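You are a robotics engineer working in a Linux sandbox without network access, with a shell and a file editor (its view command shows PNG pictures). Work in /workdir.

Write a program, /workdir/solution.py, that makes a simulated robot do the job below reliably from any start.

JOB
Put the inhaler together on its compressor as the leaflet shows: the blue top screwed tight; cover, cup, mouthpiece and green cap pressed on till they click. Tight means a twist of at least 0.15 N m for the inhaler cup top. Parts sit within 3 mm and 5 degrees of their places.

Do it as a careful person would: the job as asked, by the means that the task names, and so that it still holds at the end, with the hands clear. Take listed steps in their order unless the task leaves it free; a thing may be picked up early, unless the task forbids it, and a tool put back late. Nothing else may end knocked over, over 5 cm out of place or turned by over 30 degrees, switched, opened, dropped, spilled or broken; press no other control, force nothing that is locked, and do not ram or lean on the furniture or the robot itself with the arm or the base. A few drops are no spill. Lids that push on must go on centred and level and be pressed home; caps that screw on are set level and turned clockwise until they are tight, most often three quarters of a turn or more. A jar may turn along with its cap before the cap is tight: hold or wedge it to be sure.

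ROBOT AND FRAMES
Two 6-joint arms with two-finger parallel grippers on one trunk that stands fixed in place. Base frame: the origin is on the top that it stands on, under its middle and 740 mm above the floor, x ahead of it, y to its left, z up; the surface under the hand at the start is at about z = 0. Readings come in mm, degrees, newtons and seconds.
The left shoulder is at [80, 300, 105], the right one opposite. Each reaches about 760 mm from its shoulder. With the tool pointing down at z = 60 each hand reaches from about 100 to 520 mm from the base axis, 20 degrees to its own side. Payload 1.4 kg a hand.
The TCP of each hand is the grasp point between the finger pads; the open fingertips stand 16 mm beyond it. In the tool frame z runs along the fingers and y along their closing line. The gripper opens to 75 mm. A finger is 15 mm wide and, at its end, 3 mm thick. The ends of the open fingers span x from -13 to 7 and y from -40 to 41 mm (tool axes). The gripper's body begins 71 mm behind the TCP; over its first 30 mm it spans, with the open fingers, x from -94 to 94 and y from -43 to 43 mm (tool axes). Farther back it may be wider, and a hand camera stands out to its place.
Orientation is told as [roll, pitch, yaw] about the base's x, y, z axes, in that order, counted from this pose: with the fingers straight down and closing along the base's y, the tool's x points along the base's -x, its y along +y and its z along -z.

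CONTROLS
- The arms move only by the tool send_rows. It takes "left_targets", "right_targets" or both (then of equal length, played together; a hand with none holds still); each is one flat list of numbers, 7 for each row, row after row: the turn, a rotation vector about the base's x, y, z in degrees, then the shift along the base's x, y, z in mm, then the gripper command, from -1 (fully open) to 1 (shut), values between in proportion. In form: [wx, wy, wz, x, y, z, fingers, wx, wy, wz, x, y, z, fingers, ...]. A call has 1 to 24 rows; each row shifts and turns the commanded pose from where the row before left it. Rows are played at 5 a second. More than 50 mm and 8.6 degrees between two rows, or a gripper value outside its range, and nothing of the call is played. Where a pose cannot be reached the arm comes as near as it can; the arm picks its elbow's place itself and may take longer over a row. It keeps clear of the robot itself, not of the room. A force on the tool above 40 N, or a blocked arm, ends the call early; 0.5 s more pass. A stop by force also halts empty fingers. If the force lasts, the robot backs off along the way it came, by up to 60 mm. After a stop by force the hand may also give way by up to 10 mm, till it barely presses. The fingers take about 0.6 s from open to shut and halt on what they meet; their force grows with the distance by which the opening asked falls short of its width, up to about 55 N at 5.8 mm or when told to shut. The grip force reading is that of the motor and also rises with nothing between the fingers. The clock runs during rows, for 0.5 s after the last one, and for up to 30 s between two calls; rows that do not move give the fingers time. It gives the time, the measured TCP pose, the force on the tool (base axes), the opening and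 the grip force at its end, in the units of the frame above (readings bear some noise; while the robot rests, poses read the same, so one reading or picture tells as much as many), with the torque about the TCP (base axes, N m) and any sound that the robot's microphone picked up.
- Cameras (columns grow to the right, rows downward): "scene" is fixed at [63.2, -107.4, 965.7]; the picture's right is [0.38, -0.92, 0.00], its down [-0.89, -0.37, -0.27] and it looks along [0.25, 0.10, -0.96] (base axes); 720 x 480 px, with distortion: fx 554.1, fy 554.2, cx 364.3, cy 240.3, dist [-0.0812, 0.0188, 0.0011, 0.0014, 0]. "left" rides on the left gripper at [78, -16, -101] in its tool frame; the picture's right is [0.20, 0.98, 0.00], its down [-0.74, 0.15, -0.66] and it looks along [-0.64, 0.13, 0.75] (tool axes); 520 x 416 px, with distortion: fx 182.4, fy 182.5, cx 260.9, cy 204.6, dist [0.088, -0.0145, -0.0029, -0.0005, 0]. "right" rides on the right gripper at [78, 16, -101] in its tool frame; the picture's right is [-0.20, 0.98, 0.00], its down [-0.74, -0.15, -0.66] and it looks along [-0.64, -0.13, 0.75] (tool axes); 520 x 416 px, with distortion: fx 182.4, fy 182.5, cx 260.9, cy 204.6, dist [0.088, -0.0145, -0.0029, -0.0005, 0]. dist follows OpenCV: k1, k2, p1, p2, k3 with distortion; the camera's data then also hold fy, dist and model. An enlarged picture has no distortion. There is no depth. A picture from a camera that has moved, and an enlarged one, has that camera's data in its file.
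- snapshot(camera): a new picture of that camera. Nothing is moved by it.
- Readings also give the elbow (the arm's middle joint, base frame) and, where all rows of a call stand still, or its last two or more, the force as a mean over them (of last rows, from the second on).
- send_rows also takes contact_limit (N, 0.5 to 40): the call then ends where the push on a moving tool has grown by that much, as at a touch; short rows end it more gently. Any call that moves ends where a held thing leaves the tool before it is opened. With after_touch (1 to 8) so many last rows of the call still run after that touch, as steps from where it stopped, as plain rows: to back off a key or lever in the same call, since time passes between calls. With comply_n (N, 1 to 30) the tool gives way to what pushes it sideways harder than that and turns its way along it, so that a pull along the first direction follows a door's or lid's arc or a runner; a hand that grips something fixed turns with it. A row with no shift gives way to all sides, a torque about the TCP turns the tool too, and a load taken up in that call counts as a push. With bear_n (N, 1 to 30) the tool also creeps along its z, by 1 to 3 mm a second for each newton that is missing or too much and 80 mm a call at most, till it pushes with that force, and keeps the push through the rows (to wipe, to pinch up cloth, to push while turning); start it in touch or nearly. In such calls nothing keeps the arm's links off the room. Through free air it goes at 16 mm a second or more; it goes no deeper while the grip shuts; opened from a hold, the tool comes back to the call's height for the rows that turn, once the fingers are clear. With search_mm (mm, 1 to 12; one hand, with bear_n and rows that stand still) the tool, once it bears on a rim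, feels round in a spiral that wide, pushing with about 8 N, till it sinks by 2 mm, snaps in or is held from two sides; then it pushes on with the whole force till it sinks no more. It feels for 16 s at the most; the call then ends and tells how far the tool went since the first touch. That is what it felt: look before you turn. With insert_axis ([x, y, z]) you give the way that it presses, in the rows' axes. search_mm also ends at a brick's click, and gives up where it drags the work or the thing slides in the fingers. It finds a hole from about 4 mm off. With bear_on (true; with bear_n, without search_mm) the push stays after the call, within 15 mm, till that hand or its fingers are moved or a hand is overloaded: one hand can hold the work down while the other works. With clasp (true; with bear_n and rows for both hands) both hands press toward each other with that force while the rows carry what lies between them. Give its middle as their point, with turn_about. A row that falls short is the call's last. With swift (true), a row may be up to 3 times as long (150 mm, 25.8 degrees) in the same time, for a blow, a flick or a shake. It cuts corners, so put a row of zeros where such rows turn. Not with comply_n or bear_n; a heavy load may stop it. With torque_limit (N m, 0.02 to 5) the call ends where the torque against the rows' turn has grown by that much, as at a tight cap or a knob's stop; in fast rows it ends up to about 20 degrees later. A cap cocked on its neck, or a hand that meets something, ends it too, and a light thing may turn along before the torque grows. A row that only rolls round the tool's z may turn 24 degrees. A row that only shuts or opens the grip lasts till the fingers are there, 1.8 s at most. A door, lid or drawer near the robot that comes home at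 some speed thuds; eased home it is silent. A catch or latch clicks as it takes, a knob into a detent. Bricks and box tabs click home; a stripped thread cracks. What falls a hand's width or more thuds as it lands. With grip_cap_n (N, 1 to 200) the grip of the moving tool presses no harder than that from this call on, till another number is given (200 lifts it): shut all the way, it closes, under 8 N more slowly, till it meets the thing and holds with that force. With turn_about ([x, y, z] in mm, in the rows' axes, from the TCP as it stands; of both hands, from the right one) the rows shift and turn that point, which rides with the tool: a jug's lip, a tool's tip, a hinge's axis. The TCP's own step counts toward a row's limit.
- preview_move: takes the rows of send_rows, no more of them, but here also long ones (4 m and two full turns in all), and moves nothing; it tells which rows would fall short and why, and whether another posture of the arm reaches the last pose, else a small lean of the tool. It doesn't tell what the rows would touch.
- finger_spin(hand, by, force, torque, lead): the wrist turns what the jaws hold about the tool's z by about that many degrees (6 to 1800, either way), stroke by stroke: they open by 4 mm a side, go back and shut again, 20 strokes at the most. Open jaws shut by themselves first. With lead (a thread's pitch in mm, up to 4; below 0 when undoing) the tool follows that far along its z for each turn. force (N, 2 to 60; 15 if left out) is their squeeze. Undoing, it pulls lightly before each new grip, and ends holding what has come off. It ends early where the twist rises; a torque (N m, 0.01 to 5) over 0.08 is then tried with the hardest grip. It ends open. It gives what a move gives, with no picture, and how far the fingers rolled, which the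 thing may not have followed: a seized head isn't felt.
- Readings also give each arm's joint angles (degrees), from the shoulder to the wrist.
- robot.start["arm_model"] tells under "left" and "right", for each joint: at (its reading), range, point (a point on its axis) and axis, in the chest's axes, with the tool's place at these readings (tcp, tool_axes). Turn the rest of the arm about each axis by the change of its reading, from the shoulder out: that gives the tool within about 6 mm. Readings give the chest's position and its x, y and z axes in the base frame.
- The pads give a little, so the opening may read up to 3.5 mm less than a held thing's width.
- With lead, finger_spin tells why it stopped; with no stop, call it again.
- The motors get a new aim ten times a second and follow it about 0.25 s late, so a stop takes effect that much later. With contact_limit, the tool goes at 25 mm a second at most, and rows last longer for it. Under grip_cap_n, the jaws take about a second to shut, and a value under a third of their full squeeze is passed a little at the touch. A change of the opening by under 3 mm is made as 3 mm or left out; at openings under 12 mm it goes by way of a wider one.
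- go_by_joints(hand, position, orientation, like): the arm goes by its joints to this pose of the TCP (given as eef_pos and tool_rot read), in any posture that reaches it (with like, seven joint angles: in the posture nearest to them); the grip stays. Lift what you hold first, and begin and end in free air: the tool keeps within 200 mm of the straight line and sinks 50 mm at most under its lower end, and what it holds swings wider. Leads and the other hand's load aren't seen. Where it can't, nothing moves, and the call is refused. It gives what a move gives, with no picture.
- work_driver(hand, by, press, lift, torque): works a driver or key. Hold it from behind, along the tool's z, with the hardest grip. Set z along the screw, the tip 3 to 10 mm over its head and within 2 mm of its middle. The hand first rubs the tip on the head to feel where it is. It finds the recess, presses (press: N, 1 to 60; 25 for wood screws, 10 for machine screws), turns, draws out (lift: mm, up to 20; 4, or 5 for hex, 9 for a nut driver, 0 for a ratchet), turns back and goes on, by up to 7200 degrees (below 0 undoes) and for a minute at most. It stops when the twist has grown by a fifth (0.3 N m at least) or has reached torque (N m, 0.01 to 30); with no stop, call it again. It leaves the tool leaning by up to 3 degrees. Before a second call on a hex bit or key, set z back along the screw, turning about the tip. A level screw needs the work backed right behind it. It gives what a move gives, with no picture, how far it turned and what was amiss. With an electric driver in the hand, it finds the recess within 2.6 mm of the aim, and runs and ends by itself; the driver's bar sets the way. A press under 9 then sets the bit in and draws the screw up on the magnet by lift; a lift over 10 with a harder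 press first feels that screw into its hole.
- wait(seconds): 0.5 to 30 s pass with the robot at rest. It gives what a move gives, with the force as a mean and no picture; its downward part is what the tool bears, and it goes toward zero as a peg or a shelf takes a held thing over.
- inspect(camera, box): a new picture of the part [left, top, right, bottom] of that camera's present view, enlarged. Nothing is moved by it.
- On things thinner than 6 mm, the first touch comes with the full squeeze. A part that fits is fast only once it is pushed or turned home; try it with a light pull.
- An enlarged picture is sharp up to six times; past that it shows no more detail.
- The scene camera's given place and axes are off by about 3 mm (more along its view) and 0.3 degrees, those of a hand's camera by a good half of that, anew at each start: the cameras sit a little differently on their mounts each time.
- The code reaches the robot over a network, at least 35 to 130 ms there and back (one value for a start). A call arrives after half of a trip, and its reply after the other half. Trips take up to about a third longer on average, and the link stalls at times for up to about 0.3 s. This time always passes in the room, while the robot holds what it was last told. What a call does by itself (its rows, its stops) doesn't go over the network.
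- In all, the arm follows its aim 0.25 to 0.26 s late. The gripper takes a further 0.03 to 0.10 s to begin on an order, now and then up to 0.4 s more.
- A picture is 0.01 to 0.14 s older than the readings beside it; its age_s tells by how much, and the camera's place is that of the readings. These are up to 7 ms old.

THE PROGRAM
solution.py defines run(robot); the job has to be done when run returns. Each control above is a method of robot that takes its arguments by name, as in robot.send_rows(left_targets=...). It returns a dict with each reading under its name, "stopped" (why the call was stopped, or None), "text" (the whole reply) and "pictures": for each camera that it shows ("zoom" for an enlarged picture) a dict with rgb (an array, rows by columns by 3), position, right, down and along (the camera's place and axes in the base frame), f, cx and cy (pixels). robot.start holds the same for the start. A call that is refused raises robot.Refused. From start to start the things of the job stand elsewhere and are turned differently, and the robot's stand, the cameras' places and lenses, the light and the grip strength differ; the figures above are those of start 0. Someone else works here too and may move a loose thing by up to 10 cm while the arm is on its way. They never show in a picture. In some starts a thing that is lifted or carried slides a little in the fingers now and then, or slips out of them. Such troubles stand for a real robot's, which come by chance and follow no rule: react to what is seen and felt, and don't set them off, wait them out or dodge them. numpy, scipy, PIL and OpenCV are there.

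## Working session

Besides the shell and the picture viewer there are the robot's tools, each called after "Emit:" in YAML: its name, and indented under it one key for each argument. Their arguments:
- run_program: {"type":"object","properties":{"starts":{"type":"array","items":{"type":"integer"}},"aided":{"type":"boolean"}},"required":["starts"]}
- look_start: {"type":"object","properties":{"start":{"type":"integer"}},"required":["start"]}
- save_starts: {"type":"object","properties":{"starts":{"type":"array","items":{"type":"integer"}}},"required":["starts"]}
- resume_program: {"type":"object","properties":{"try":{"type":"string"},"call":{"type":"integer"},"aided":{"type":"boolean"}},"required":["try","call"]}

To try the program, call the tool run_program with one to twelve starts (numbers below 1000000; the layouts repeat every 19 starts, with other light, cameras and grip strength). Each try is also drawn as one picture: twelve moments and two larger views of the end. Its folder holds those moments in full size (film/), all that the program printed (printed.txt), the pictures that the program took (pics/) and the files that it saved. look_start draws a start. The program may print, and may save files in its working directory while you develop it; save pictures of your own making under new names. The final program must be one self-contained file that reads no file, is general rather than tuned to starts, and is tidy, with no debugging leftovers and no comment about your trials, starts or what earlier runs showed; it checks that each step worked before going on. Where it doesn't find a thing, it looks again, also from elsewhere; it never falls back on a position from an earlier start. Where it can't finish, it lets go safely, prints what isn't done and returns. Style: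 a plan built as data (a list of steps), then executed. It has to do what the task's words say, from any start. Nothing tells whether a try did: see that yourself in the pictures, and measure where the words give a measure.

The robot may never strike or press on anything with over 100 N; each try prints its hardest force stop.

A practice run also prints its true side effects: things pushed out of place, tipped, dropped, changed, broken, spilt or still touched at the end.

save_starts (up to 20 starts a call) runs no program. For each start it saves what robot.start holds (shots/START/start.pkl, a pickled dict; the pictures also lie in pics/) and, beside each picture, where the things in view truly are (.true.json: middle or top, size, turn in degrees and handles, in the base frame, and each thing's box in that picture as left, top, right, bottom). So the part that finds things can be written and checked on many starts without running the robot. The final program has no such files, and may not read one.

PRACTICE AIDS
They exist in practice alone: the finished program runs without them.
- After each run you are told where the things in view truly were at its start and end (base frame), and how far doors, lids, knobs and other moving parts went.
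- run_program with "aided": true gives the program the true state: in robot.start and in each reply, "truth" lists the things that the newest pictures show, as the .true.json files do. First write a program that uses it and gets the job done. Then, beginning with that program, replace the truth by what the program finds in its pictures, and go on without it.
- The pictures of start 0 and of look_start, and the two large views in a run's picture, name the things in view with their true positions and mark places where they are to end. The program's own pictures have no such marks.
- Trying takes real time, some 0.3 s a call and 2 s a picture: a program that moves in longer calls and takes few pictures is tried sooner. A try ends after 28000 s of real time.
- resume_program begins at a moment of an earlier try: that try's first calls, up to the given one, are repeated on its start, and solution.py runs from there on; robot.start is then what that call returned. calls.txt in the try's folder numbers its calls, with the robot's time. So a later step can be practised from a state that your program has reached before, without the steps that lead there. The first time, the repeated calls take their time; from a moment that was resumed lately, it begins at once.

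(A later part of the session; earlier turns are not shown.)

```bash
cd /workdir && cat src/arm.py src/find.py
```

```text
# ---------------------------------------------------------------- the arms

class Setback(Exception):
    """A move or a step did not go as planned."""


class Rig:
    """The robot with its latest readings and what it has heard."""

    def __init__(self, robot):
        self.robot, self.readings, self.clicks = robot, dict(robot.start), 0
        self.arms = {hand: Arm(self, hand) for hand in SIDE}

    def call(self, control, **arguments):
        reply = getattr(self.robot, control)(**arguments)
        self.readings.update(reply)
        for hand, arm in self.arms.items():
            if f"{hand}_eef_pos" in reply:
                arm.update()
        heard = str(reply.get("heard"))
        self.clicks += ("snap" in heard or "click" in heard) - ("pop" in heard)
        return reply

    def picture(self, camera, box=None):
        if box is None:
            reply = self.call("snapshot", camera=camera)
        else:
            reply = self.call("inspect", camera=camera, box=[float(b) for b in box])
        return next(iter(reply["pictures"].values()))


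class Arm:
    """One arm. It is aimed past its goal by the slack that friction leaves in each joint.

    error holds what pictures have taught about it: an offset for each joint's reading and a shift.
    """

    def __init__(self, rig, hand):
        self.rig, self.hand = rig, hand
        self.update()
        self.aim, self.width, self.held = self.q, 75.0, None
        self.slack, self.droop = np.array([0.38, 0.7, 0.85, 0.85, 0.5, 0.5]), np.array([0, 0.1, 0.1, 0.1, 0, 0])
        self.error, self.doubt = np.zeros(9), np.diag([1.0, 0.7, 0.9, 2.0, 2.3, 2.8, 4.0, 4.0, 2.0]) ** 2

    def read(self, name):
        return self.rig.readings[f"{self.hand}_{name}"]

    def update(self):
        turning = Rotation.from_euler("xyz", self.read("tool_rot"), degrees=True).as_matrix()
        self.told = pose(turning @ TOOL_DOWN, self.read("eef_pos"))

    @property
    def q(self):
        return joints_for(self.hand, self.told)

    @property
    def tool(self):
        return self.tool_at(self.q)

    def tool_at(self, q):
        return shifted(chain(self.hand, q + self.error[:6])[0], self.error[6:])

    def joints_at(self, T):
        return joints_for(self.hand, shifted(T, -self.error[6:])) - self.error[:6]

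    def take_aim(self):
        """Make the commanded pose known again, after the start or a stop."""
        q = np.clip(self.q, JOINT_LOW, JOINT_HIGH)
        T = chain(self.hand, q)[0]
        angles = Rotation.from_matrix(T[:3, :3] @ TOOL_DOWN).as_euler("xyz", degrees=True)
        with contextlib.suppress(self.rig.robot.Refused):
            self.rig.call("go_by_joints", hand=self.hand, position=T[:3, 3].tolist(), orientation=angles.tolist())
            self.aim = q

    def play(self, aims, last_width=None, **options):
        """Send the joints' aims, one row each, or more where the step is too long for one."""
        aims = np.vstack([self.aim, np.clip(aims, JOINT_LOW, JOINT_HIGH)])
        rows = []
        for a, b in zip(aims, aims[1:]):
            far, wide = gap(*chain(self.hand, [a, b])[0])
            tools = chain(self.hand, np.linspace(a, b, 2 + int(max(far / 44.0, wide / 7.6))))[0]
            rows += [np.r_[turn_of(B[:3, :3] @ A[:3, :3].T), B[:3, 3] - A[:3, 3], 1.0 - self.width / 37.5]
                     for A, B in zip(tools, tools[1:])]
        if last_width is not None:
            self.width = last_width
            rows += [np.r_[np.zeros(6), 1.0 - last_width / 37.5]] * 2
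        for k in range(0, len(rows), 24):
            targets = {f"{self.hand}_targets": np.ravel(rows[k:k + 24]).tolist()}
            stopped = self.rig.call("send_rows", **targets, **options)["stopped"]
            if stopped:
                self.take_aim()
                raise Setback(f"the {self.hand} arm stopped: {stopped}")
        self.aim = aims[-1]

    def follow(self, corners, pace=1.0, lead=0.0, **options):
        """Go through joint postures, easing in and out."""
        path = np.vstack([self.q, corners])
        path = np.vstack([np.linspace(a, b, 6)[:-1] for a, b in zip(path, path[1:])] + [path[-1]])
        tools = chain(self.hand, path)[0]
        length = np.r_[0, np.cumsum([max(np.divide(gap(A, B), (26.0, 4.5))) + 1e-9 for A, B in zip(tools, tools[1:])])]
        s = np.linspace(0, 1, int(length[-1] / pace + 2 * math.sqrt(length[-1] / pace)) + 3)
        s = (s + s * s * (3 - 2 * s)) / 2
        goals = np.column_stack([np.interp(s * length[-1], length, joint) for joint in path.T])
        ways, stuck = [np.zeros(6)], goals[0]
        for goal in goals[1:]:
            moved = np.abs(goal - stuck) > 0.06
            ways.append(np.where(moved, np.sign(goal - stuck), ways[-1]))
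            stuck = np.where(moved, goal, stuck)
        aims = goals + np.array(ways) * self.slack - self.droop + np.outer(np.minimum(4 * s, 1), np.broadcast_to(lead, 6))
        self.doubt = self.doubt + DRIFT * min(1.0, 0.015 + length[-1] / 16)
        self.play(np.vstack([aims[1:], aims[-1], aims[-1]]), **options)
        return ways[-1] * (np.abs(goals[-1] - goals[-3]) > 0.15)

    def go(self, corners, pace=1.0):
        """Follow a way through free air and learn the joints' slack from where they come to rest."""
        way = self.follow(corners, pace)
        goal = np.atleast_2d(corners)[-1]
        miss = self.q - goal
        if np.abs(miss).max() > 3.5 or gap(self.tool, self.tool_at(goal))[0] > 14:
            self.take_aim()
            raise Setback(f"the {self.hand} arm fell short")
        miss = np.clip(miss, -0.6, 0.6)
        self.slack, self.droop = self.slack - 0.1 * miss * way, self.droop + 0.1 * miss * np.abs(way)

    def line(self, *tools):
        """Joint postures along straight lines through these tool poses."""
        tools = [self.tool, *tools]
        way = self.joints_at(np.array([blend(A, B, s) for A, B in zip(tools, tools[1:]) for s in (1 / 3, 2 / 3, 1)]))
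        if joint_room(way).min() < -1.5:
            raise Setback(f"out of the {self.hand} arm's reach")
        return way

    def arc(self, first, axis, sweep):
        """Joint postures that turn a tool pose clockwise about an upright axis, as far as they are in reach."""
        turns = np.linspace(0, sweep, 2 + int(abs(sweep) / 7.6))
        way = self.joints_at(np.array([turned(first, -UP * a, axis) for a in turns]))
        return way[:1 + np.argmax(np.r_[joint_room(way[1:]) < 1, True])]

    def rates(self, point):
        """How far a point of the tool shifts for a degree of each joint."""
        return joint_rates(self.hand, self.q, apply(self.told, point))[:, :3]

    def trim(self, point, goal, within):
        """Bring a point of the tool to a goal with short pulses, stronger ones for a joint that sticks."""
        share, weights, boost = np.array([0, 0.6, 0.35, 1, 1, 0]), np.array([1, 1, 0.15]), np.zeros(6)
        for _ in range(8):
            q, miss = self.q, goal - apply(self.tool, point)
            miss[2] *= abs(miss[2]) > 2.0
            if np.linalg.norm(miss) < within:
                break
            rates = self.rates(point) * weights
            shared = rates.T * share
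            step = share * (shared.T @ np.linalg.solve(shared @ shared.T + 0.01 * np.eye(3), miss * weights))
            step = step * (np.abs(step) * np.linalg.norm(rates, axis=1) > 0.22) / max(1.0, np.abs(step).max() / 1.2)
            way = np.sign(step)
            self.play(q + step - self.droop + np.outer([1.0, 1.0, 1.0, 0.3, 0.3], way * (self.slack + boost)))
            boost += np.clip(0.6 * (q + step - self.q) * way, -0.15, 0.2)

    def dip(self, point, depth):
        """Lower a point of the tool by the shoulder alone. Friction holds the other joints, so it keeps its line."""
        turning = np.r_[np.linspace(0, depth / -self.rates(point)[1, 2], 7)[[0, 1, 2, 3, 4, 5, 6, 6, 6]]]
        self.play(self.q - self.droop + np.outer(turning + self.slack[1], np.eye(6)[1]))

    def stir(self, point, sideways, down):
        """Urge a point of the tool round in a circle and then down (N), on top of the push that it has."""
        forces = [heading(a) * sideways for a in range(0, 361, 45)] + [-UP * down * s for s in (0, 0.5, 1, 1, 0.5, 0, 0)]
        leads = np.array([lead_for(self.hand, self.q, force, apply(self.told, point)) for force in forces])
        self.play(self.aim + leads + np.tanh(leads / 0.2) * self.slack)

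    def check_hold(self):
        """Make sure by the fingers' opening that the part is still between them."""
        held = self.held
        if not -4.5 < self.read("opening") - held.width < 2.5:
            self.held = None
            raise Setback(f"the {held.name} isn't in the hand")

    def fingers(self, width, force=None):
        """Open or shut the fingers and wait till they stand still."""
        self.play([self.q - self.droop], min(width, 75.0), **({} if force is None else {"grip_cap_n": force}))
        for _ in range(4 if force else 0):
            before = self.read("opening")
            self.play([self.aim])
            if abs(self.read("opening") - before) < 0.3:
                break


DRIFT = np.diag([0.25, 0.25, 0.3, 0.7, 0.9, 1.4, 1.5, 1.5, 1.5]) ** 2
PARKED = {hand: joints_for(hand, pose(tool_axes(70 * s, 10), (130, 490 * s, 150))) for hand, s in SIDE.items()}


# ---------------------------------------------------------------- finding things

CELL = 2.5
TABLE_GRID = np.stack(np.meshgrid(np.arange(40.0, 620.0, CELL), np.arange(-540.0, 540.0, CELL), indexing="ij"), -1)


def from_above(view, z, things=()):
    """The picture's colours laid out on the table's grid at a height, and where it shows that grid."""
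    points = np.dstack([TABLE_GRID, np.full(TABLE_GRID.shape[:2], z)])
    coarse = points[::2, ::2]
    seen = view.sees(coarse.reshape(-1, 3), things, 3.0).reshape(coarse.shape[:2])
    return view.sample(view.project(points)), np.kron(seen, np.ones((2, 2), np.float32))


def peaks(score, count, apart):
    """Value, row and column of the highest places of a map."""
    score, found = score.astype(np.float32), []
    for _ in range(count):
        _, value, _, (column, row) = cv2.minMaxLoc(score)
        found.append((value, row, column))
        cv2.circle(score, (column, row), apart, -1e9, -1)
    return found


def best_places(layers, stencil, reach, yaws, count=1):
    """Level poses where maps agree best with a stencil, which gives each map's weights at points of its own frame."""
    n = int(reach / CELL)
    offsets = np.stack(np.meshgrid(*[np.arange(-n, n + 1) * CELL] * 2, indexing="ij"), -1)
    found = []
    for yaw in yaws:
        weights = stencil(*np.moveaxis(offsets @ spin(2, yaw)[:2, :2], -1, 0))
        score = sum(cv2.filter2D(np.float32(layer), -1, np.float32(w), borderType=cv2.BORDER_CONSTANT)
                    for layer, w in zip(layers, weights))
        found += [(value, pose(spin(2, yaw), (*TABLE_GRID[i, j], 0))) for value, i, j in peaks(score, min(count, 2), 16)]
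    best = []
    for _, T in sorted(found, key=lambda f: -f[0]):
        if len(best) < count and all(np.any(np.greater(gap(T, B), (25, 25))) for B in best):
            best.append(T)
    return best


def within(x, y, half):
    return (np.abs(x) < half[0]) & (np.abs(y) < half[1])


def share(mask):
    return mask / mask.sum()


def levelled(T):
    return pose(spin(2, bearing(T[:3, 0])), T[:3, 3] * (1, 1, 0))


def find_board(view):
    """The board's pose and the move that brings the view into agreement with its being level, or None."""
    colours, seen = from_above(view, BOARD_TOP)
    mat = (likeness(colours, MAT * (1, 1, 1.4, 1.4)) - 0.4) * seen
    T, = best_places([mat], lambda x, y: [2.0 * within(x, y, MAT_HALF) - within(x, y, MAT_HALF + 25)], 330,
                     np.arange(-110, -69, 2.0))
    rough = 1.0 if view.eye[2] > 400 else 3.0
    result = fit([(view, SHAPES["board"], T, 1.0)], motions_of(np.eye(3) * 4 * rough, np.diag([0.3, 0.3, 0.8]) * rough),
                 T[:3, 3], searches=3)
    if result.support < 0.45 or result.count < 50:
        return None
    found = result.move @ T
    return levelled(found), levelled(found) @ inv(found)


def colour_cast(view, world):
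    points = apply(world.places["board"], corners(range(-240, 241, 12), range(-112, 113, 12), [BOARD_TOP]))
    colours = view.sample(view.project(points)[None])[0]
    colours = colours[view.sees(points) & (likeness(colours, MAT * (1, 1, 1.5, 1.5)) > 0.4)]
    return np.float32([0, *(np.median(colours[:, 1:], 0) - MAT[:2])]) if len(colours) > 20 else np.zeros(3, np.float32)


def compressor_guesses(view):
    def stencil(x, y):
        disc = np.hypot(x - SPIGOT, y) < 21
        return [share(within(x, y, (78, 48)) & ~disc) - 0.4 * share(within(x, y, (102, 72)) & ~within(x, y, (86, 56))),
                0.6 * share(disc) - 0.6 * share((np.hypot(x - SPIGOT, y) < 36) & ~disc)]

    colours, seen = from_above(view, DECK)
    return best_places([likeness(colours, WHITE) * seen, likeness(colours, PALE_BLUE) * seen], stencil, 126,
                       range(0, 360, 8), 6)


def assembly_items(views, world, T):
    """What to fit for the compressor at T with the parts that are on it."""
    members = [("compressor", T, 1.0)] + [(name, T @ PARTS[name].seat, 0.2 if SHAPES[name].clear else 0.6)
                                          for name in world.fitted if name not in ("filter", "cone")]
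    return [(view, SHAPES[name], P, weight) for view in views for name, P, weight in members]


def find_leaflet(view, world):
    """The pose of the leaflet's lower edge: where the table's colour gives way to white behind the board."""
    colours, seen = from_above(view, 1.0, world.things(skip=("board", "leaflet")))
    behind = apply(inv(world.places["board"]), np.dstack([TABLE_GRID, 0 * seen]))[..., 1] - BOARD_HALF[1]
    white = (likeness(colours, WHITE * (1, 1, 1.3, 1.3)) - 0.4) * seen * (behind > 4)
    return best_places([white], lambda x, y: [np.sign(y) * within(x, y, (210, 20))], 225, np.arange(-104, -75, 1.5))[0]


def part_spots(view, world, name, height=20.0, count=3):
    """Places on the table, or on the compressor, that look most like a part by colour and size."""
    part = PARTS[name]
    colours, seen = from_above(view, height, world.things(skip=("board", "peg", name)))
    if height > DECK:
        seen *= world.room(np.dstack([TABLE_GRID, 0 * seen + DECK - 3]), skip=(name,)) < 8
    alike = np.float32(likeness(colours, part.shape.colour) * seen)
    size = min(band[0] for band in part.bands) / CELL
    near, far = (cv2.GaussianBlur(alike, (0, 0), size * k) for k in (0.6, 3.0))
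    return [np.array([*TABLE_GRID[i, j], height]) for value, i, j in peaks(near - far, count, 16) if value > 0.12]


def silhouette(view, shape, T, scale, size):
    mask = np.zeros(size, np.uint8)
    for piece in shape.pieces:
        outline = cv2.convexHull(np.float32((view.project(apply(T, piece)) + 0.5) * scale - 0.5))
        cv2.fillConvexPoly(mask, np.rint(outline * 8).astype(np.int32), 1, shift=3)
    return mask


def fit_resting(view, world, name, T, loose=2.0):
    """Fit a part that lies on the table or the board. Across the board's edge it may lean."""
    part = PARTS[name]
    middle = apply(T, part.shape.centre)
    inside = world.inside_board(apply(T, part.points))
    astride = inside.min() < 2 and inside.max() > -2 or middle[2] > DECK
    upright = abs(T[2, 2]) > 0.7
    turns = list(np.eye(3)[:2] * (7.0 if astride else 0.7))
    if not (upright and part.round):
        turns += [UP * 2.5 * loose] + ([] if part.round or upright else [T[:3, 2] * 3.0])
    motions = motions_of(np.diag([loose, loose, 2.5 if astride else 1.0]), turns)
    return fit([(view, part.shape, T, 1.0)], motions, middle, world.things(skip=(name,)))


Sighting = namedtuple("Sighting", "T score")


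def recognise(view, world, name, spot, guesses=(), reach=30.0):
    """Try a part near a spot in all the ways it can rest; the best of them, with a score from 0 to 1."""
    part = PARTS[name]
    scale = min(1.0, np.linalg.norm(spot - view.eye) / view.f[0] / 0.9)
    alike = cv2.resize(np.float32(likeness(view.features, part.shape.colour)), None, fx=scale, fy=scale,
                       interpolation=cv2.INTER_AREA)
    pixels = (np.indices(alike.shape)[::-1].reshape(2, -1).T + 0.5) / scale - 0.5
    on_level = view.on_level(pixels, spot[2])
    seen = view.sees(on_level, world.things(skip=(name, "board", "peg"))).reshape(alike.shape)
    alike = np.where(seen, alike, np.float32(0.3))
    allowed = (np.linalg.norm(on_level - spot, axis=1) < reach).reshape(alike.shape)

    def stencil(T):
        inner = silhouette(view, part.shape, T, scale, alike.shape)
        band = cv2.dilate(inner, np.ones((9, 9), np.uint8)) - inner
        return np.float32(inner / max(inner.sum(), 1) - 0.7 * band / max(band.sum(), 1))

    starts = [(T, 1.0) for T in guesses]
    for R, height, likely in part.rests:
        tries = []
        for yaw in range(0, 360, 360 if part.round and abs(R[2, 2]) > 0.99 else 12):
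            T = pose(spin(2, yaw) @ R, UP * (height + world.level(spot)))
            T = shifted(T, (spot - apply(T, part.shape.centre)) * (1, 1, 0))
            middle = apply(T, part.shape.centre)
            weights = stencil(T)
            anchor = np.rint((view.project(middle) + 0.5) * scale - 0.5).astype(int)
            x, y, w, h = cv2.boundingRect(np.uint8(weights != 0))
            if not (x <= anchor[0] < x + w and y <= anchor[1] < y + h):
                continue
            score = cv2.filter2D(alike, -1, weights[y:y + h, x:x + w], anchor=tuple((anchor - (x, y)).tolist()))
            value, row, column = peaks(np.where(allowed, score, -1), 1, 1)[0]
            uv = view.project(middle) + ((column, row) - anchor) / scale
            lift = world.level(view.on_level(uv, middle[2])) - world.level(spot)
            tries.append((value, shifted(T, view.on_level(uv, middle[2] + lift) - middle)))
        kept = []
        for _, T in sorted(tries, key=lambda t: -t[0]):
            if len(kept) < (4 if part.shape.clear else 2) and all(gap(T, K)[1] > 30 for K in kept):
                kept.append(T)
        starts += [(T, likely) for T in kept]
        if kept and R[2, 2] > 0.99 and abs(world.inside_board(kept[0][:3, 3])) < part.shape.radius:
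            starts.append((turned(kept[0], np.cross(UP, world.off_board(spot)) * 16, apply(kept[0], part.shape.centre)), likely))
    best = Sighting(None, 0.0)
    for T, likely in starts:
        result = fit_resting(view, world, name, T)
        T = result.move @ T
        points = apply(T, part.points)
        shown = view.sees(points, world.things(skip=(name, "board", "peg"))).mean()
        score = 0.7 * result.support + 0.4 * np.sum(alike * stencil(T)) - 0.08 * (1 - likely)
        score *= min(1.0, 0.3 + shown)
        if score > best.score:
            best = Sighting(T, score)
    return best
```

```bash
cd /workdir && cat src/geo.py src/models.py
```

```text
import contextlib
import functools
import itertools
import math
from collections import Counter, namedtuple

import cv2
import numpy as np
from scipy.sparse.csgraph import dijkstra
from scipy.spatial import ConvexHull
from scipy.spatial.transform import Rotation

UP = np.array([0.0, 0.0, 1.0])
TOOL_DOWN = np.diag([-1.0, 1.0, -1.0])
SIDE = {"left": 1.0, "right": -1.0}
OTHER = {"left": "right", "right": "left"}


# ---------------------------------------------------------------- geometry

def unit(v):
    v = np.asarray(v, float)
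    return v / max(np.linalg.norm(v), 1e-12)


def turn(rotvec_deg):
    return cv2.Rodrigues(np.radians(np.asarray(rotvec_deg, float)))[0]


def turn_of(R):
    return np.degrees(Rotation.from_matrix(R).as_rotvec())


def angle(a, b):
    return math.degrees(math.atan2(np.linalg.norm(np.cross(a, b)), np.dot(a, b)))


def swing(a, b):
    """The least rotation that takes direction a to direction b."""
    return turn(unit(np.cross(a, b)) * angle(a, b))


def heading(deg):
    return np.array([math.cos(math.radians(deg)), math.sin(math.radians(deg)), 0.0])


def bearing(v):
    return math.degrees(math.atan2(v[1], v[0]))


def wrap(deg):
    return (deg + 180.0) % 360.0 - 180.0


def spin(axis, deg):
    """Rotations about the x, y or z axis (0, 1, 2) by one angle or an array of them."""
    a = np.radians(deg)
    i, j = (axis + 1) % 3, (axis + 2) % 3
    R = np.zeros(np.shape(a) + (3, 3))
    R[..., axis, axis] = 1.0
    R[..., i, i] = R[..., j, j] = np.cos(a)
    R[..., j, i], R[..., i, j] = np.sin(a), -np.sin(a)
    return R


def pose(R=np.eye(3), p=(0, 0, 0)):
    T = np.zeros(np.broadcast_shapes(np.shape(R)[:-2], np.shape(p)[:-1]) + (4, 4))
    T[..., :3, :3], T[..., :3, 3], T[..., 3, 3] = R, p, 1.0
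    return T


def inv(T):
    return pose(T[:3, :3].T, -T[:3, :3].T @ T[:3, 3])


def apply(T, points):
    return np.asarray(points, float) @ T[:3, :3].T + T[:3, 3]


def shifted(T, by):
    return pose(T[..., :3, :3], T[..., :3, 3] + by)


def turned(T, rotvec_deg, about):
    R = turn(rotvec_deg)
    return pose(R @ T[:3, :3], about + R @ (T[:3, 3] - about))


def backed(T, by):
    """The tool drawn back along its fingers."""
    return shifted(T, -by * T[..., :3, 2])


def gap(A, B):
    """Distance (mm) and angle (degrees) between two poses."""
    return np.linalg.norm(A[:3, 3] - B[:3, 3]), np.linalg.norm(turn_of(A[:3, :3] @ B[:3, :3].T))


def blend(A, B, s):
    return pose(turn(turn_of(B[:3, :3] @ A[:3, :3].T) * s) @ A[:3, :3], A[:3, 3] + (B[:3, 3] - A[:3, 3]) * s)


def axes(z, x_hint):
    z = unit(z)
    x = unit(np.asarray(x_hint, float) - np.dot(x_hint, z) * z)
    return np.column_stack([x, np.cross(z, x), z])


def tool_axes(yaw, lean=0.0):
    """Fingers down with the camera behind them, seen along yaw; then leaning forward by lean."""
    return spin(2, yaw) @ spin(1, np.negative(lean)) @ TOOL_DOWN


def off_segment(points, a, b):
    """Distance of points from the straight piece between a and b."""
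    d, span = points - a, b - a
    s = np.clip(np.sum(d * span, -1) / np.sum(span * span, -1), 0, 1)
    return np.linalg.norm(d - s[..., None] * span, axis=-1)


# ---------------------------------------------------------------- arm kinematics

FOOT = {hand: np.array([60.0, 300.0 * s, 105.0]) for hand, s in SIDE.items()}
UPPER_ARM, FOREARM, WRIST_LINK = 264.0, math.hypot(245.0, 60.0), 74.0
FOREARM_RISE = math.degrees(math.atan2(60.0, 245.0))
WRIST_IN_TOOL = np.array([-44.0, 0.0, -166.2])
JOINT_LOW = np.array([-148.0, -88.0, 25.0, -88.0, 15.0, -118.0])
JOINT_HIGH = np.array([148.0, 118.0, 175.0, 88.0, 165.0, 118.0])
STIFFNESS = np.radians([80.0, 80.0, 80.0, 10.0, 10.0, 10.0])  # N m per degree


def chain(hand, q):
    """Tool pose, joint points and joint axes for six joint angles, or for an array of such."""
    s = SIDE[hand]
    q = np.moveaxis(np.asarray(q, float), -1, 0)
    plane = spin(2, -s * q[0])
    shoulder = FOOT[hand] + 20.0 * plane[..., 0]
    elbow = shoulder + UPPER_ARM * (plane @ spin(1, q[1]))[..., 2]
    knuckle = elbow + FOREARM * (plane @ spin(1, q[1] + q[2] - FOREARM_RISE))[..., 2]
    link = plane @ spin(1, q[1] + q[2] + q[3] - 180.0)
    wrist = knuckle - WRIST_LINK * link[..., 2]
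    R = link @ spin(0, s * (q[4] - 90.0)) @ spin(2, s * q[5]) @ TOOL_DOWN
    across = plane[..., 1]
    points = np.stack([shoulder - 20.0 * plane[..., 0], shoulder, elbow, knuckle, wrist, wrist], -2)
    joint_axes = np.stack([-s * plane[..., 2], across, across, across, s * link[..., 0], -s * R[..., 2]], -2)
    return pose(R, wrist - R @ WRIST_IN_TOOL), points, joint_axes


def joints_for(hand, T):
    """Joint angles for tool poses, with the elbow up. A pose that is too far gives a stretched arm."""
    s = SIDE[hand]
    R = T[..., :3, :3]
    w = T[..., :3, 3] + R @ WRIST_IN_TOOL - FOOT[hand]
    yaw = np.arctan2(w[..., 1], w[..., 0])
    R = spin(2, -np.degrees(yaw)) @ R
    lean = np.arctan2(R[..., 0, 2], -R[..., 2, 2])
    side = np.arcsin(np.clip(R[..., 1, 2], -1, 1))
    r = np.hypot(w[..., 0], w[..., 1]) - 20.0 - WRIST_LINK * np.sin(lean)
    h = w[..., 2] + WRIST_LINK * np.cos(lean)
    d = np.clip(np.hypot(r, h), 20.0, UPPER_ARM + FOREARM - 1e-6)
    q2 = np.arctan2(r, h) - np.arccos((UPPER_ARM ** 2 + d * d - FOREARM ** 2) / (2 * UPPER_ARM * d))
    q3 = math.radians(FOREARM_RISE) + np.arccos((d * d - UPPER_ARM ** 2 - FOREARM ** 2) / (2 * UPPER_ARM * FOREARM))
    ahead = np.cos(lean)[..., None] * R[..., 0, :] + np.sin(lean)[..., None] * R[..., 2, :]
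    q6 = np.arctan2(-ahead[..., 1], -ahead[..., 0])
    return np.degrees(np.stack([-s * yaw, q2, q3, math.pi - lean - q2 - q3, math.pi / 2 + s * side, s * q6], -1))


def joint_room(q):
    """Degrees left to the nearest joint limit; below zero where q is out of reach."""
    return np.minimum(q - JOINT_LOW, JOINT_HIGH - q).min(-1)


def joint_rates(hand, q, point=None):
    """For each joint: how a point on the tool shifts (mm) and the tool turns (degrees) per degree."""
    T, points, joint_axes = chain(hand, q)
    point = T[..., :3, 3] if point is None else point
    return np.concatenate([np.radians(np.cross(joint_axes, point[..., None, :] - points)), joint_axes], -1)


def lead_for(hand, q, force, point=None):
    """By how much the soft joints must be aimed past q to push with a force (N) at a point of the tool."""
    return np.degrees(joint_rates(hand, q, point)[..., :3]) @ force / 1000.0 / STIFFNESS


# ---------------------------------------------------------------- the things of the job (mm)

MAT, WHITE = np.array([-0.23, -0.34, 0.1, 0.12]), np.array([0.0, 0.0, 0.08, 0.11])
PALE_BLUE = np.array([-0.13, -0.16, 0.07, 0.08])
BOARD_TOP, DECK, SOCKET, SPIGOT = 8.0, 75.6, -45.8, 39.9
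BOARD_HALF, MAT_HALF = np.array([265.0, 135.0]), np.array([260.0, 130.0])
PITCH = 3.0
SEATED = 2.8  # a part that is seen no higher over its seat is down
PEG = np.array([161.0, 65.0, 0.0])


def corners(*spans):
    return np.array(list(itertools.product(*spans)), float)


def board_shape():
    (x, y), z = MAT_HALF, BOARD_TOP
    lines = [line for s in (1, -1) for line in (((12 - x, s * y, z), (x - 12, s * y, z), (0, s, 0), BRIGHTER_OUT),
                                                ((s * x, 12 - y, z), (s * x, y - 12, z), (s, 0, 0), BRIGHTER_OUT))]
    return Group([Hull(corners(*np.outer(BOARD_HALF, (-1, 1)), (0, z - 0.3))), Print(UP, lines, spacing=2.0)])


def compressor_shape():
    body = Block((-84.8, -54.8, 10.8), (84.8, 54.8, DECK), 9.0)
    spigot = Lathe([(0, -1, -1), (3.8, -1, -1), (3.8, 0), (3.8, 11.4, 0), (2.0, 13.3, 0), (0, 13.3)])
    socket = Lathe([(0, -1, -1), (15, -1, -1), (15, 0), (15, 8.5), (14, 9.8), (11, 9.8), (10, 8.5), (10, 0), (0, 0)])
    disc = Print(UP, circles=[(np.array([SPIGOT, 0, DECK]), 21.9, CREASE)])
    return Group([body, disc, (spigot, pose(p=(SPIGOT, 0, DECK))), (socket, pose(p=(SOCKET, 0, DECK)))])


def mouthpiece_shape(colour):
    body = Lathe([(0, 16), (11.4, 16, -1), (11.4, 0), (14.45, 0), (14.45, 38), (11, 38), (11, 45.7), (8.3, 45.7),
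                  (8.3, 20, -1), (0, 20)])
    spout = Lathe([(0, 9, -1), (9.05, 9, -1), (9.05, 13, 0), (9, 24.8, 0), (7.05, 40.6, 0), (7.05, 48.5), (7.9, 48.5),
                   (7.9, 51.5), (5.9, 51.5), (5.9, 30, -1), (0, 30)])
    placing = pose(axes(spin(1, -18.0)[:, 0], (0, 1, 0)) @ np.diag([1.3, 1, 1]), (0, 0, 22.5))
    return Group([body, (spout, placing)], colour)


def hand_shape(width):
    """The fingers and the gripper's body, in the tool's frame."""
    sections = ((-5, 6, 16, 2.5), (-19, 7, 0, 5), (-36, 7, -20, 10), (-72, 7, -48, 30), (-95, 7, -56, 30))
    fingers = [Hull([(x, s * (width / 2 + t), z) for back, front, z, thick in pair for x in (back, front)
                     for t in (0, thick)]) for s in (1, -1) for pair in (sections[:3], sections[2:])]
    return Group(fingers + [Hull(corners((-95, 11), (-70, 70), (-54, -90))), Hull(corners((-75, -12), (-32, 32), (-90, -190)))])


def hand_balls(hand):
    """Spheres that fill the shut fingers, the gripper's body and its camera: middle, radius, finger (1, -1 or 0)."""
    rows = ((14.5, 1.5, (5.5, 0.5, -4.5)), (9, 2, (5, -3, -10)), (2, 2.8, (4.5, -5, -14.5)), (-7, 3.7, (3.5, -9, -21)),
            (-18, 5.5, (1.5, -14, -29)), (-31, 9, (-1, -21, -40)), (-46, 14, (-5, -32, -58)), (-58, 12, (-84,)))
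    balls = [(x, s * r, z, r, s) for z, r, xs in rows for x in xs for s in (1, -1)]
    balls += [(x, y, -74, 19, 0) for x in (-5, -42, -79) for y in (-33, 0, 33)]
    balls += [(-44, 0, z, 33, 0) for z in (-105, -135, -165)]
    balls += [(x, -SIDE[hand] * x / 5, -112, 11, 0) for x in (5, 25, 45, 65)] + [(88, -SIDE[hand] * 17, -105, 20, 0)]
    return np.array(balls, float)


HAND_BALLS = {hand: hand_balls(hand) for hand in SIDE}
FINGERTIPS = 30  # so many of the spheres come first
LINK_BALLS = np.array([np.r_[np.eye(6)[k] * (1 - s) + np.eye(6)[k + 1] * s, radius]
                       for k, radius, count in ((1, 46, 6), (2, 46, 6), (3, 40, 2)) for s in np.arange(count) / count])


def hand_middles(hand, T, width):
    """Where the hand's spheres lie, for one or many tool poses and openings."""
    balls = HAND_BALLS[hand]
    local = balls[:, :3] + np.multiply.outer(np.divide(width, 2), np.outer(balls[:, 4], (0, 1, 0)))
    return local @ np.swapaxes(T[..., :3, :3], -1, -2) + T[..., None, :3, 3]


class Part:
    """A loose part: its shape, where the fingers can hold it and how it sits on the compressor.

    bands: (radius, from, to) of its straight walls; seat: its pose on the compressor; squeeze: the grip (N);
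    rests: (turn, height, likelihood) of its ways to lie. Heights over the seat: clear, of what stands there;
    sink, of the rim that takes it; rise, of where it rests before it is pressed or screwed home.
    """

    def __init__(self, shape, bands, seat, sink, squeeze, rests, clicks=False, play=14.0, length=0.0, stroke=0,
                 rise=1.0, clear=0.0):
        self.shape, self.bands, self.seat, self.sink, self.squeeze = shape, bands, seat, sink, squeeze
        self.round, self.clicks, self.play = isinstance(shape, Lathe), clicks, play
        self.length, self.stroke, self.rise, self.clear = length, stroke, rise, max(clear, sink)
        self.flips = [np.eye(4)] + [pose(spin(1, 180), UP * length)] * (self.round and length > 0)
        self.points = np.unique(np.vstack(shape.pieces).round(1), axis=0)
        self.rests = [(R, -(self.points @ R[2]).min(), likely) for R, likely in rests]


def on_deck(x, height, yaw=0.0):
    return pose(spin(2, yaw), (x, 0, DECK + height))


def rests_of(steady, *others):
    return [(spin(1, tilt), 1.0 if tilt in steady else 0.0) for tilt in (*steady, *others)]


PARTS = {
    "filter": Part(Lathe([(0, 0), (8.2, 0), (9.3, 1.3), (9.3, 20.7), (8.2, 22), (0, 22)], np.array([0.08, 0.53, 0.1, 0.17])),
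                   [(9.3, 1.5, 20.5)], on_deck(SOCKET, 0), 10.0, 8.0, rests_of((0, 90)), length=22.0),
    "cover": Part(Lathe([(0, 23), (15.5, 23, -1), (15.5, 0), (18.5, 0), (18.5, 22.7), (16.5, 25.9), (0, 25.9)],
                        np.array([-0.035, -0.055, 0.07, 0.1])),
                  [(18.5, 0, 22.5)], on_deck(SOCKET, 0), 10.0, 25.0, rests_of((0,), 90, 180), clicks=True, clear=22.0),
    "cup": Part(Lathe([(0, 0), (16.7, 0), (18.9, 2), (18.9, 38), (17.2, 38, 0), (17.2, 47, 0), (16.5, 48), (15.5, 48),
                       (15.5, 20, -1), (0, 20)], np.array([-0.07, -0.08, 0.11, 0.17]), clear=True),
                [(18.9, 2, 38)], on_deck(SPIGOT, 0), 13.0, 25.0, rests_of((0, 90), 180), clicks=True, play=22.0),
    "cone": Part(Lathe([(0, 0), (12.7, 0), (12.7, 1, 0), (7.6, 8.2), (7.45, 21, 0), (6, 28.3, 0), (6, 44.7), (5.1, 46), (0, 46)],
                       np.array([0.58, 0.87, 0.25, 0.3])),
                 [(6.0, 29, 44.5)], on_deck(SPIGOT, 16.4), 32.0, 12.0, rests_of((0,), 98.5)),
    "top": Part(Lathe([(0, 12), (18.5, 12, -1), (18.5, 0), (21.8, 0), (21.8, 14), (14.4, 22), (14.4, 26), (11.35, 26), (11.35, 40.4),
                       (10.3, 42.1), (8.8, 42.1), (8.8, 20, -1), (0, 20)], np.array([-0.62, -0.64, 0.27, 0.24])),
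                [(21.8, 0, 14), (11.35, 26, 40.4)], on_deck(SPIGOT, 39.4), 9.5, 25.0, rests_of((0,), 90, 110.5, 180), stroke=75, rise=9.0, clear=23.0),
    "mouthpiece": Part(mouthpiece_shape(np.array([0.01, 0.02, 0.08, 0.12])),
                       [(14.45, 0, 38), (11.0, 38, 45.7)], on_deck(SPIGOT, 65.4, -90), 16.0, 25.0,
                       [(spin(1, 90) @ spin(2, s * 85.3), 1.0) for s in (1, -1)] + rests_of((), 0, 41), clicks=True, play=10.0, length=45.7, rise=7.0),
    "cap": Part(Lathe([(0, 10), (11.3, 10, -1), (11.3, 0), (14.4, 0), (14.4, 10.8), (13.1, 13.2), (0, 13.2)],
                      np.array([-0.7, 0.07, 0.3, 0.22])),
                [(14.4, 0, 10.8)], on_deck(SPIGOT, 103.4), 8.0, 25.0, rests_of((0,), 90, 180), clicks=True),
}
SHAPES = {
    "board": board_shape(),
    "peg": Lathe([(0, 8, -1), (10, 8, -1), (10, 21, -1), (0, 21)]),
    "plates": Group([Hull(corners((20, 100), (200 * s, 400 * s), (0, 10))) for s in (1, -1)]),
    "compressor": compressor_shape(),
    "leaflet": Hull([(x, y, z) for x in (-230, 230) for y, z in ((-2, 0), (120, 268), (195, 0), (195, 268))]),
    **{name: part.shape for name, part in PARTS.items()},
}


class World:
    """Where the things are believed to be. Parts on their seats follow the compressor.

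    handled counts how often each part was taken; shunned lists the tool poses at which the present step went wrong.
    """

    def __init__(self):
        self.places, self.doubted, self.fitted = {"plates": np.eye(4)}, set(), []
        self.handled, self.shunned = Counter(), []

    def put(self, name, T):
        if name in PARTS:
            points = apply(T, PARTS[name].points)
            T = shifted(T, UP * max(0.0, np.max(BOARD_TOP * (self.inside_board(points) > 3) - points[:, 2]) - 0.7))
        if name == "compressor":
            for part in filter(self.on_seat, PARTS):
                self.places[part] = T @ inv(self.places[name]) @ self.places[part]
                self.doubted |= {part} - set(self.fitted)
        if name == "board":
            self.places["peg"] = T @ pose(p=PEG)
        self.places[name] = T
        self.doubted.discard(name)

    def seat(self, name):
        return self.places["compressor"] @ PARTS[name].seat

    def on_seat(self, name):
        """Whether a part was last seen on its seat, however high and however turned."""
        if name not in self.places or "compressor" not in self.places:
            return False
        x, y, z = apply(inv(self.seat(name)), self.places[name][:3, 3])
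        return math.hypot(x, y) < 6 and -6 < z < PARTS[name].sink + 4

    def stands(self, name, high):
        """Whether a part was last seen upright on its seat, and no higher than this."""
        if not self.on_seat(name):
            return False
        off = inv(self.seat(name)) @ self.places[name]
        return math.hypot(*off[:2, 3]) < 3 and off[2, 3] < high and angle(off[:3, 2], UP) < 7

    def yaw_left(self, name, T):
        """By how much a part at pose T has yet to turn clockwise."""
        return 0.0 if PARTS[name].round else wrap(bearing(T[:3, 0]) - bearing(self.seat(name)[:3, 0]))

    def is_home(self, name):
        return self.stands(name, SEATED) and abs(self.yaw_left(name, self.places[name])) < 4

    def righted(self, name):
        """Where a part is. One that stands on its seat is upright and centred, whatever the picture says."""
        T = self.places[name]
        if not self.stands(name, PARTS[name].sink + 3):
            return T
        seat = self.seat(name)[:3, 3]
        return pose(levelled(T)[:3, :3], seat + UP * max(0.0, T[2, 3] - seat[2]))

    def things(self, skip=()):
        return [(SHAPES[name], T) for name, T in self.places.items() if name not in skip]

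    def inside_board(self, point):
        """How far a point lies within the board's outline."""
        return (BOARD_HALF - np.abs(apply(inv(self.places["board"]), point)[..., :2])).min(-1)

    def off_board(self, point):
        """The way from a point out over the board's nearest edge."""
        local = apply(inv(self.places["board"]), point)[:2]
        k = np.argmin(BOARD_HALF - np.abs(local))
        return self.places["board"][:3, k] * np.sign(local[k])

    def level(self, point):
        """The height of what lies under a point."""
        return DECK if point[2] > DECK else BOARD_TOP * np.clip(0.75 + self.inside_board(point) / 20.0, 0, 1)

    def room(self, points, skip=()):
        """Distance from each point to the table and the things on it."""
        room = points[..., 2].copy()
        for shape, T in self.things(skip):
            near = np.sum((points - apply(T, shape.centre)) ** 2, -1) < (shape.radius + 65.0) ** 2
            room[near] = np.minimum(room[near], shape.depth(apply(inv(T), points[near])))
        return room
```

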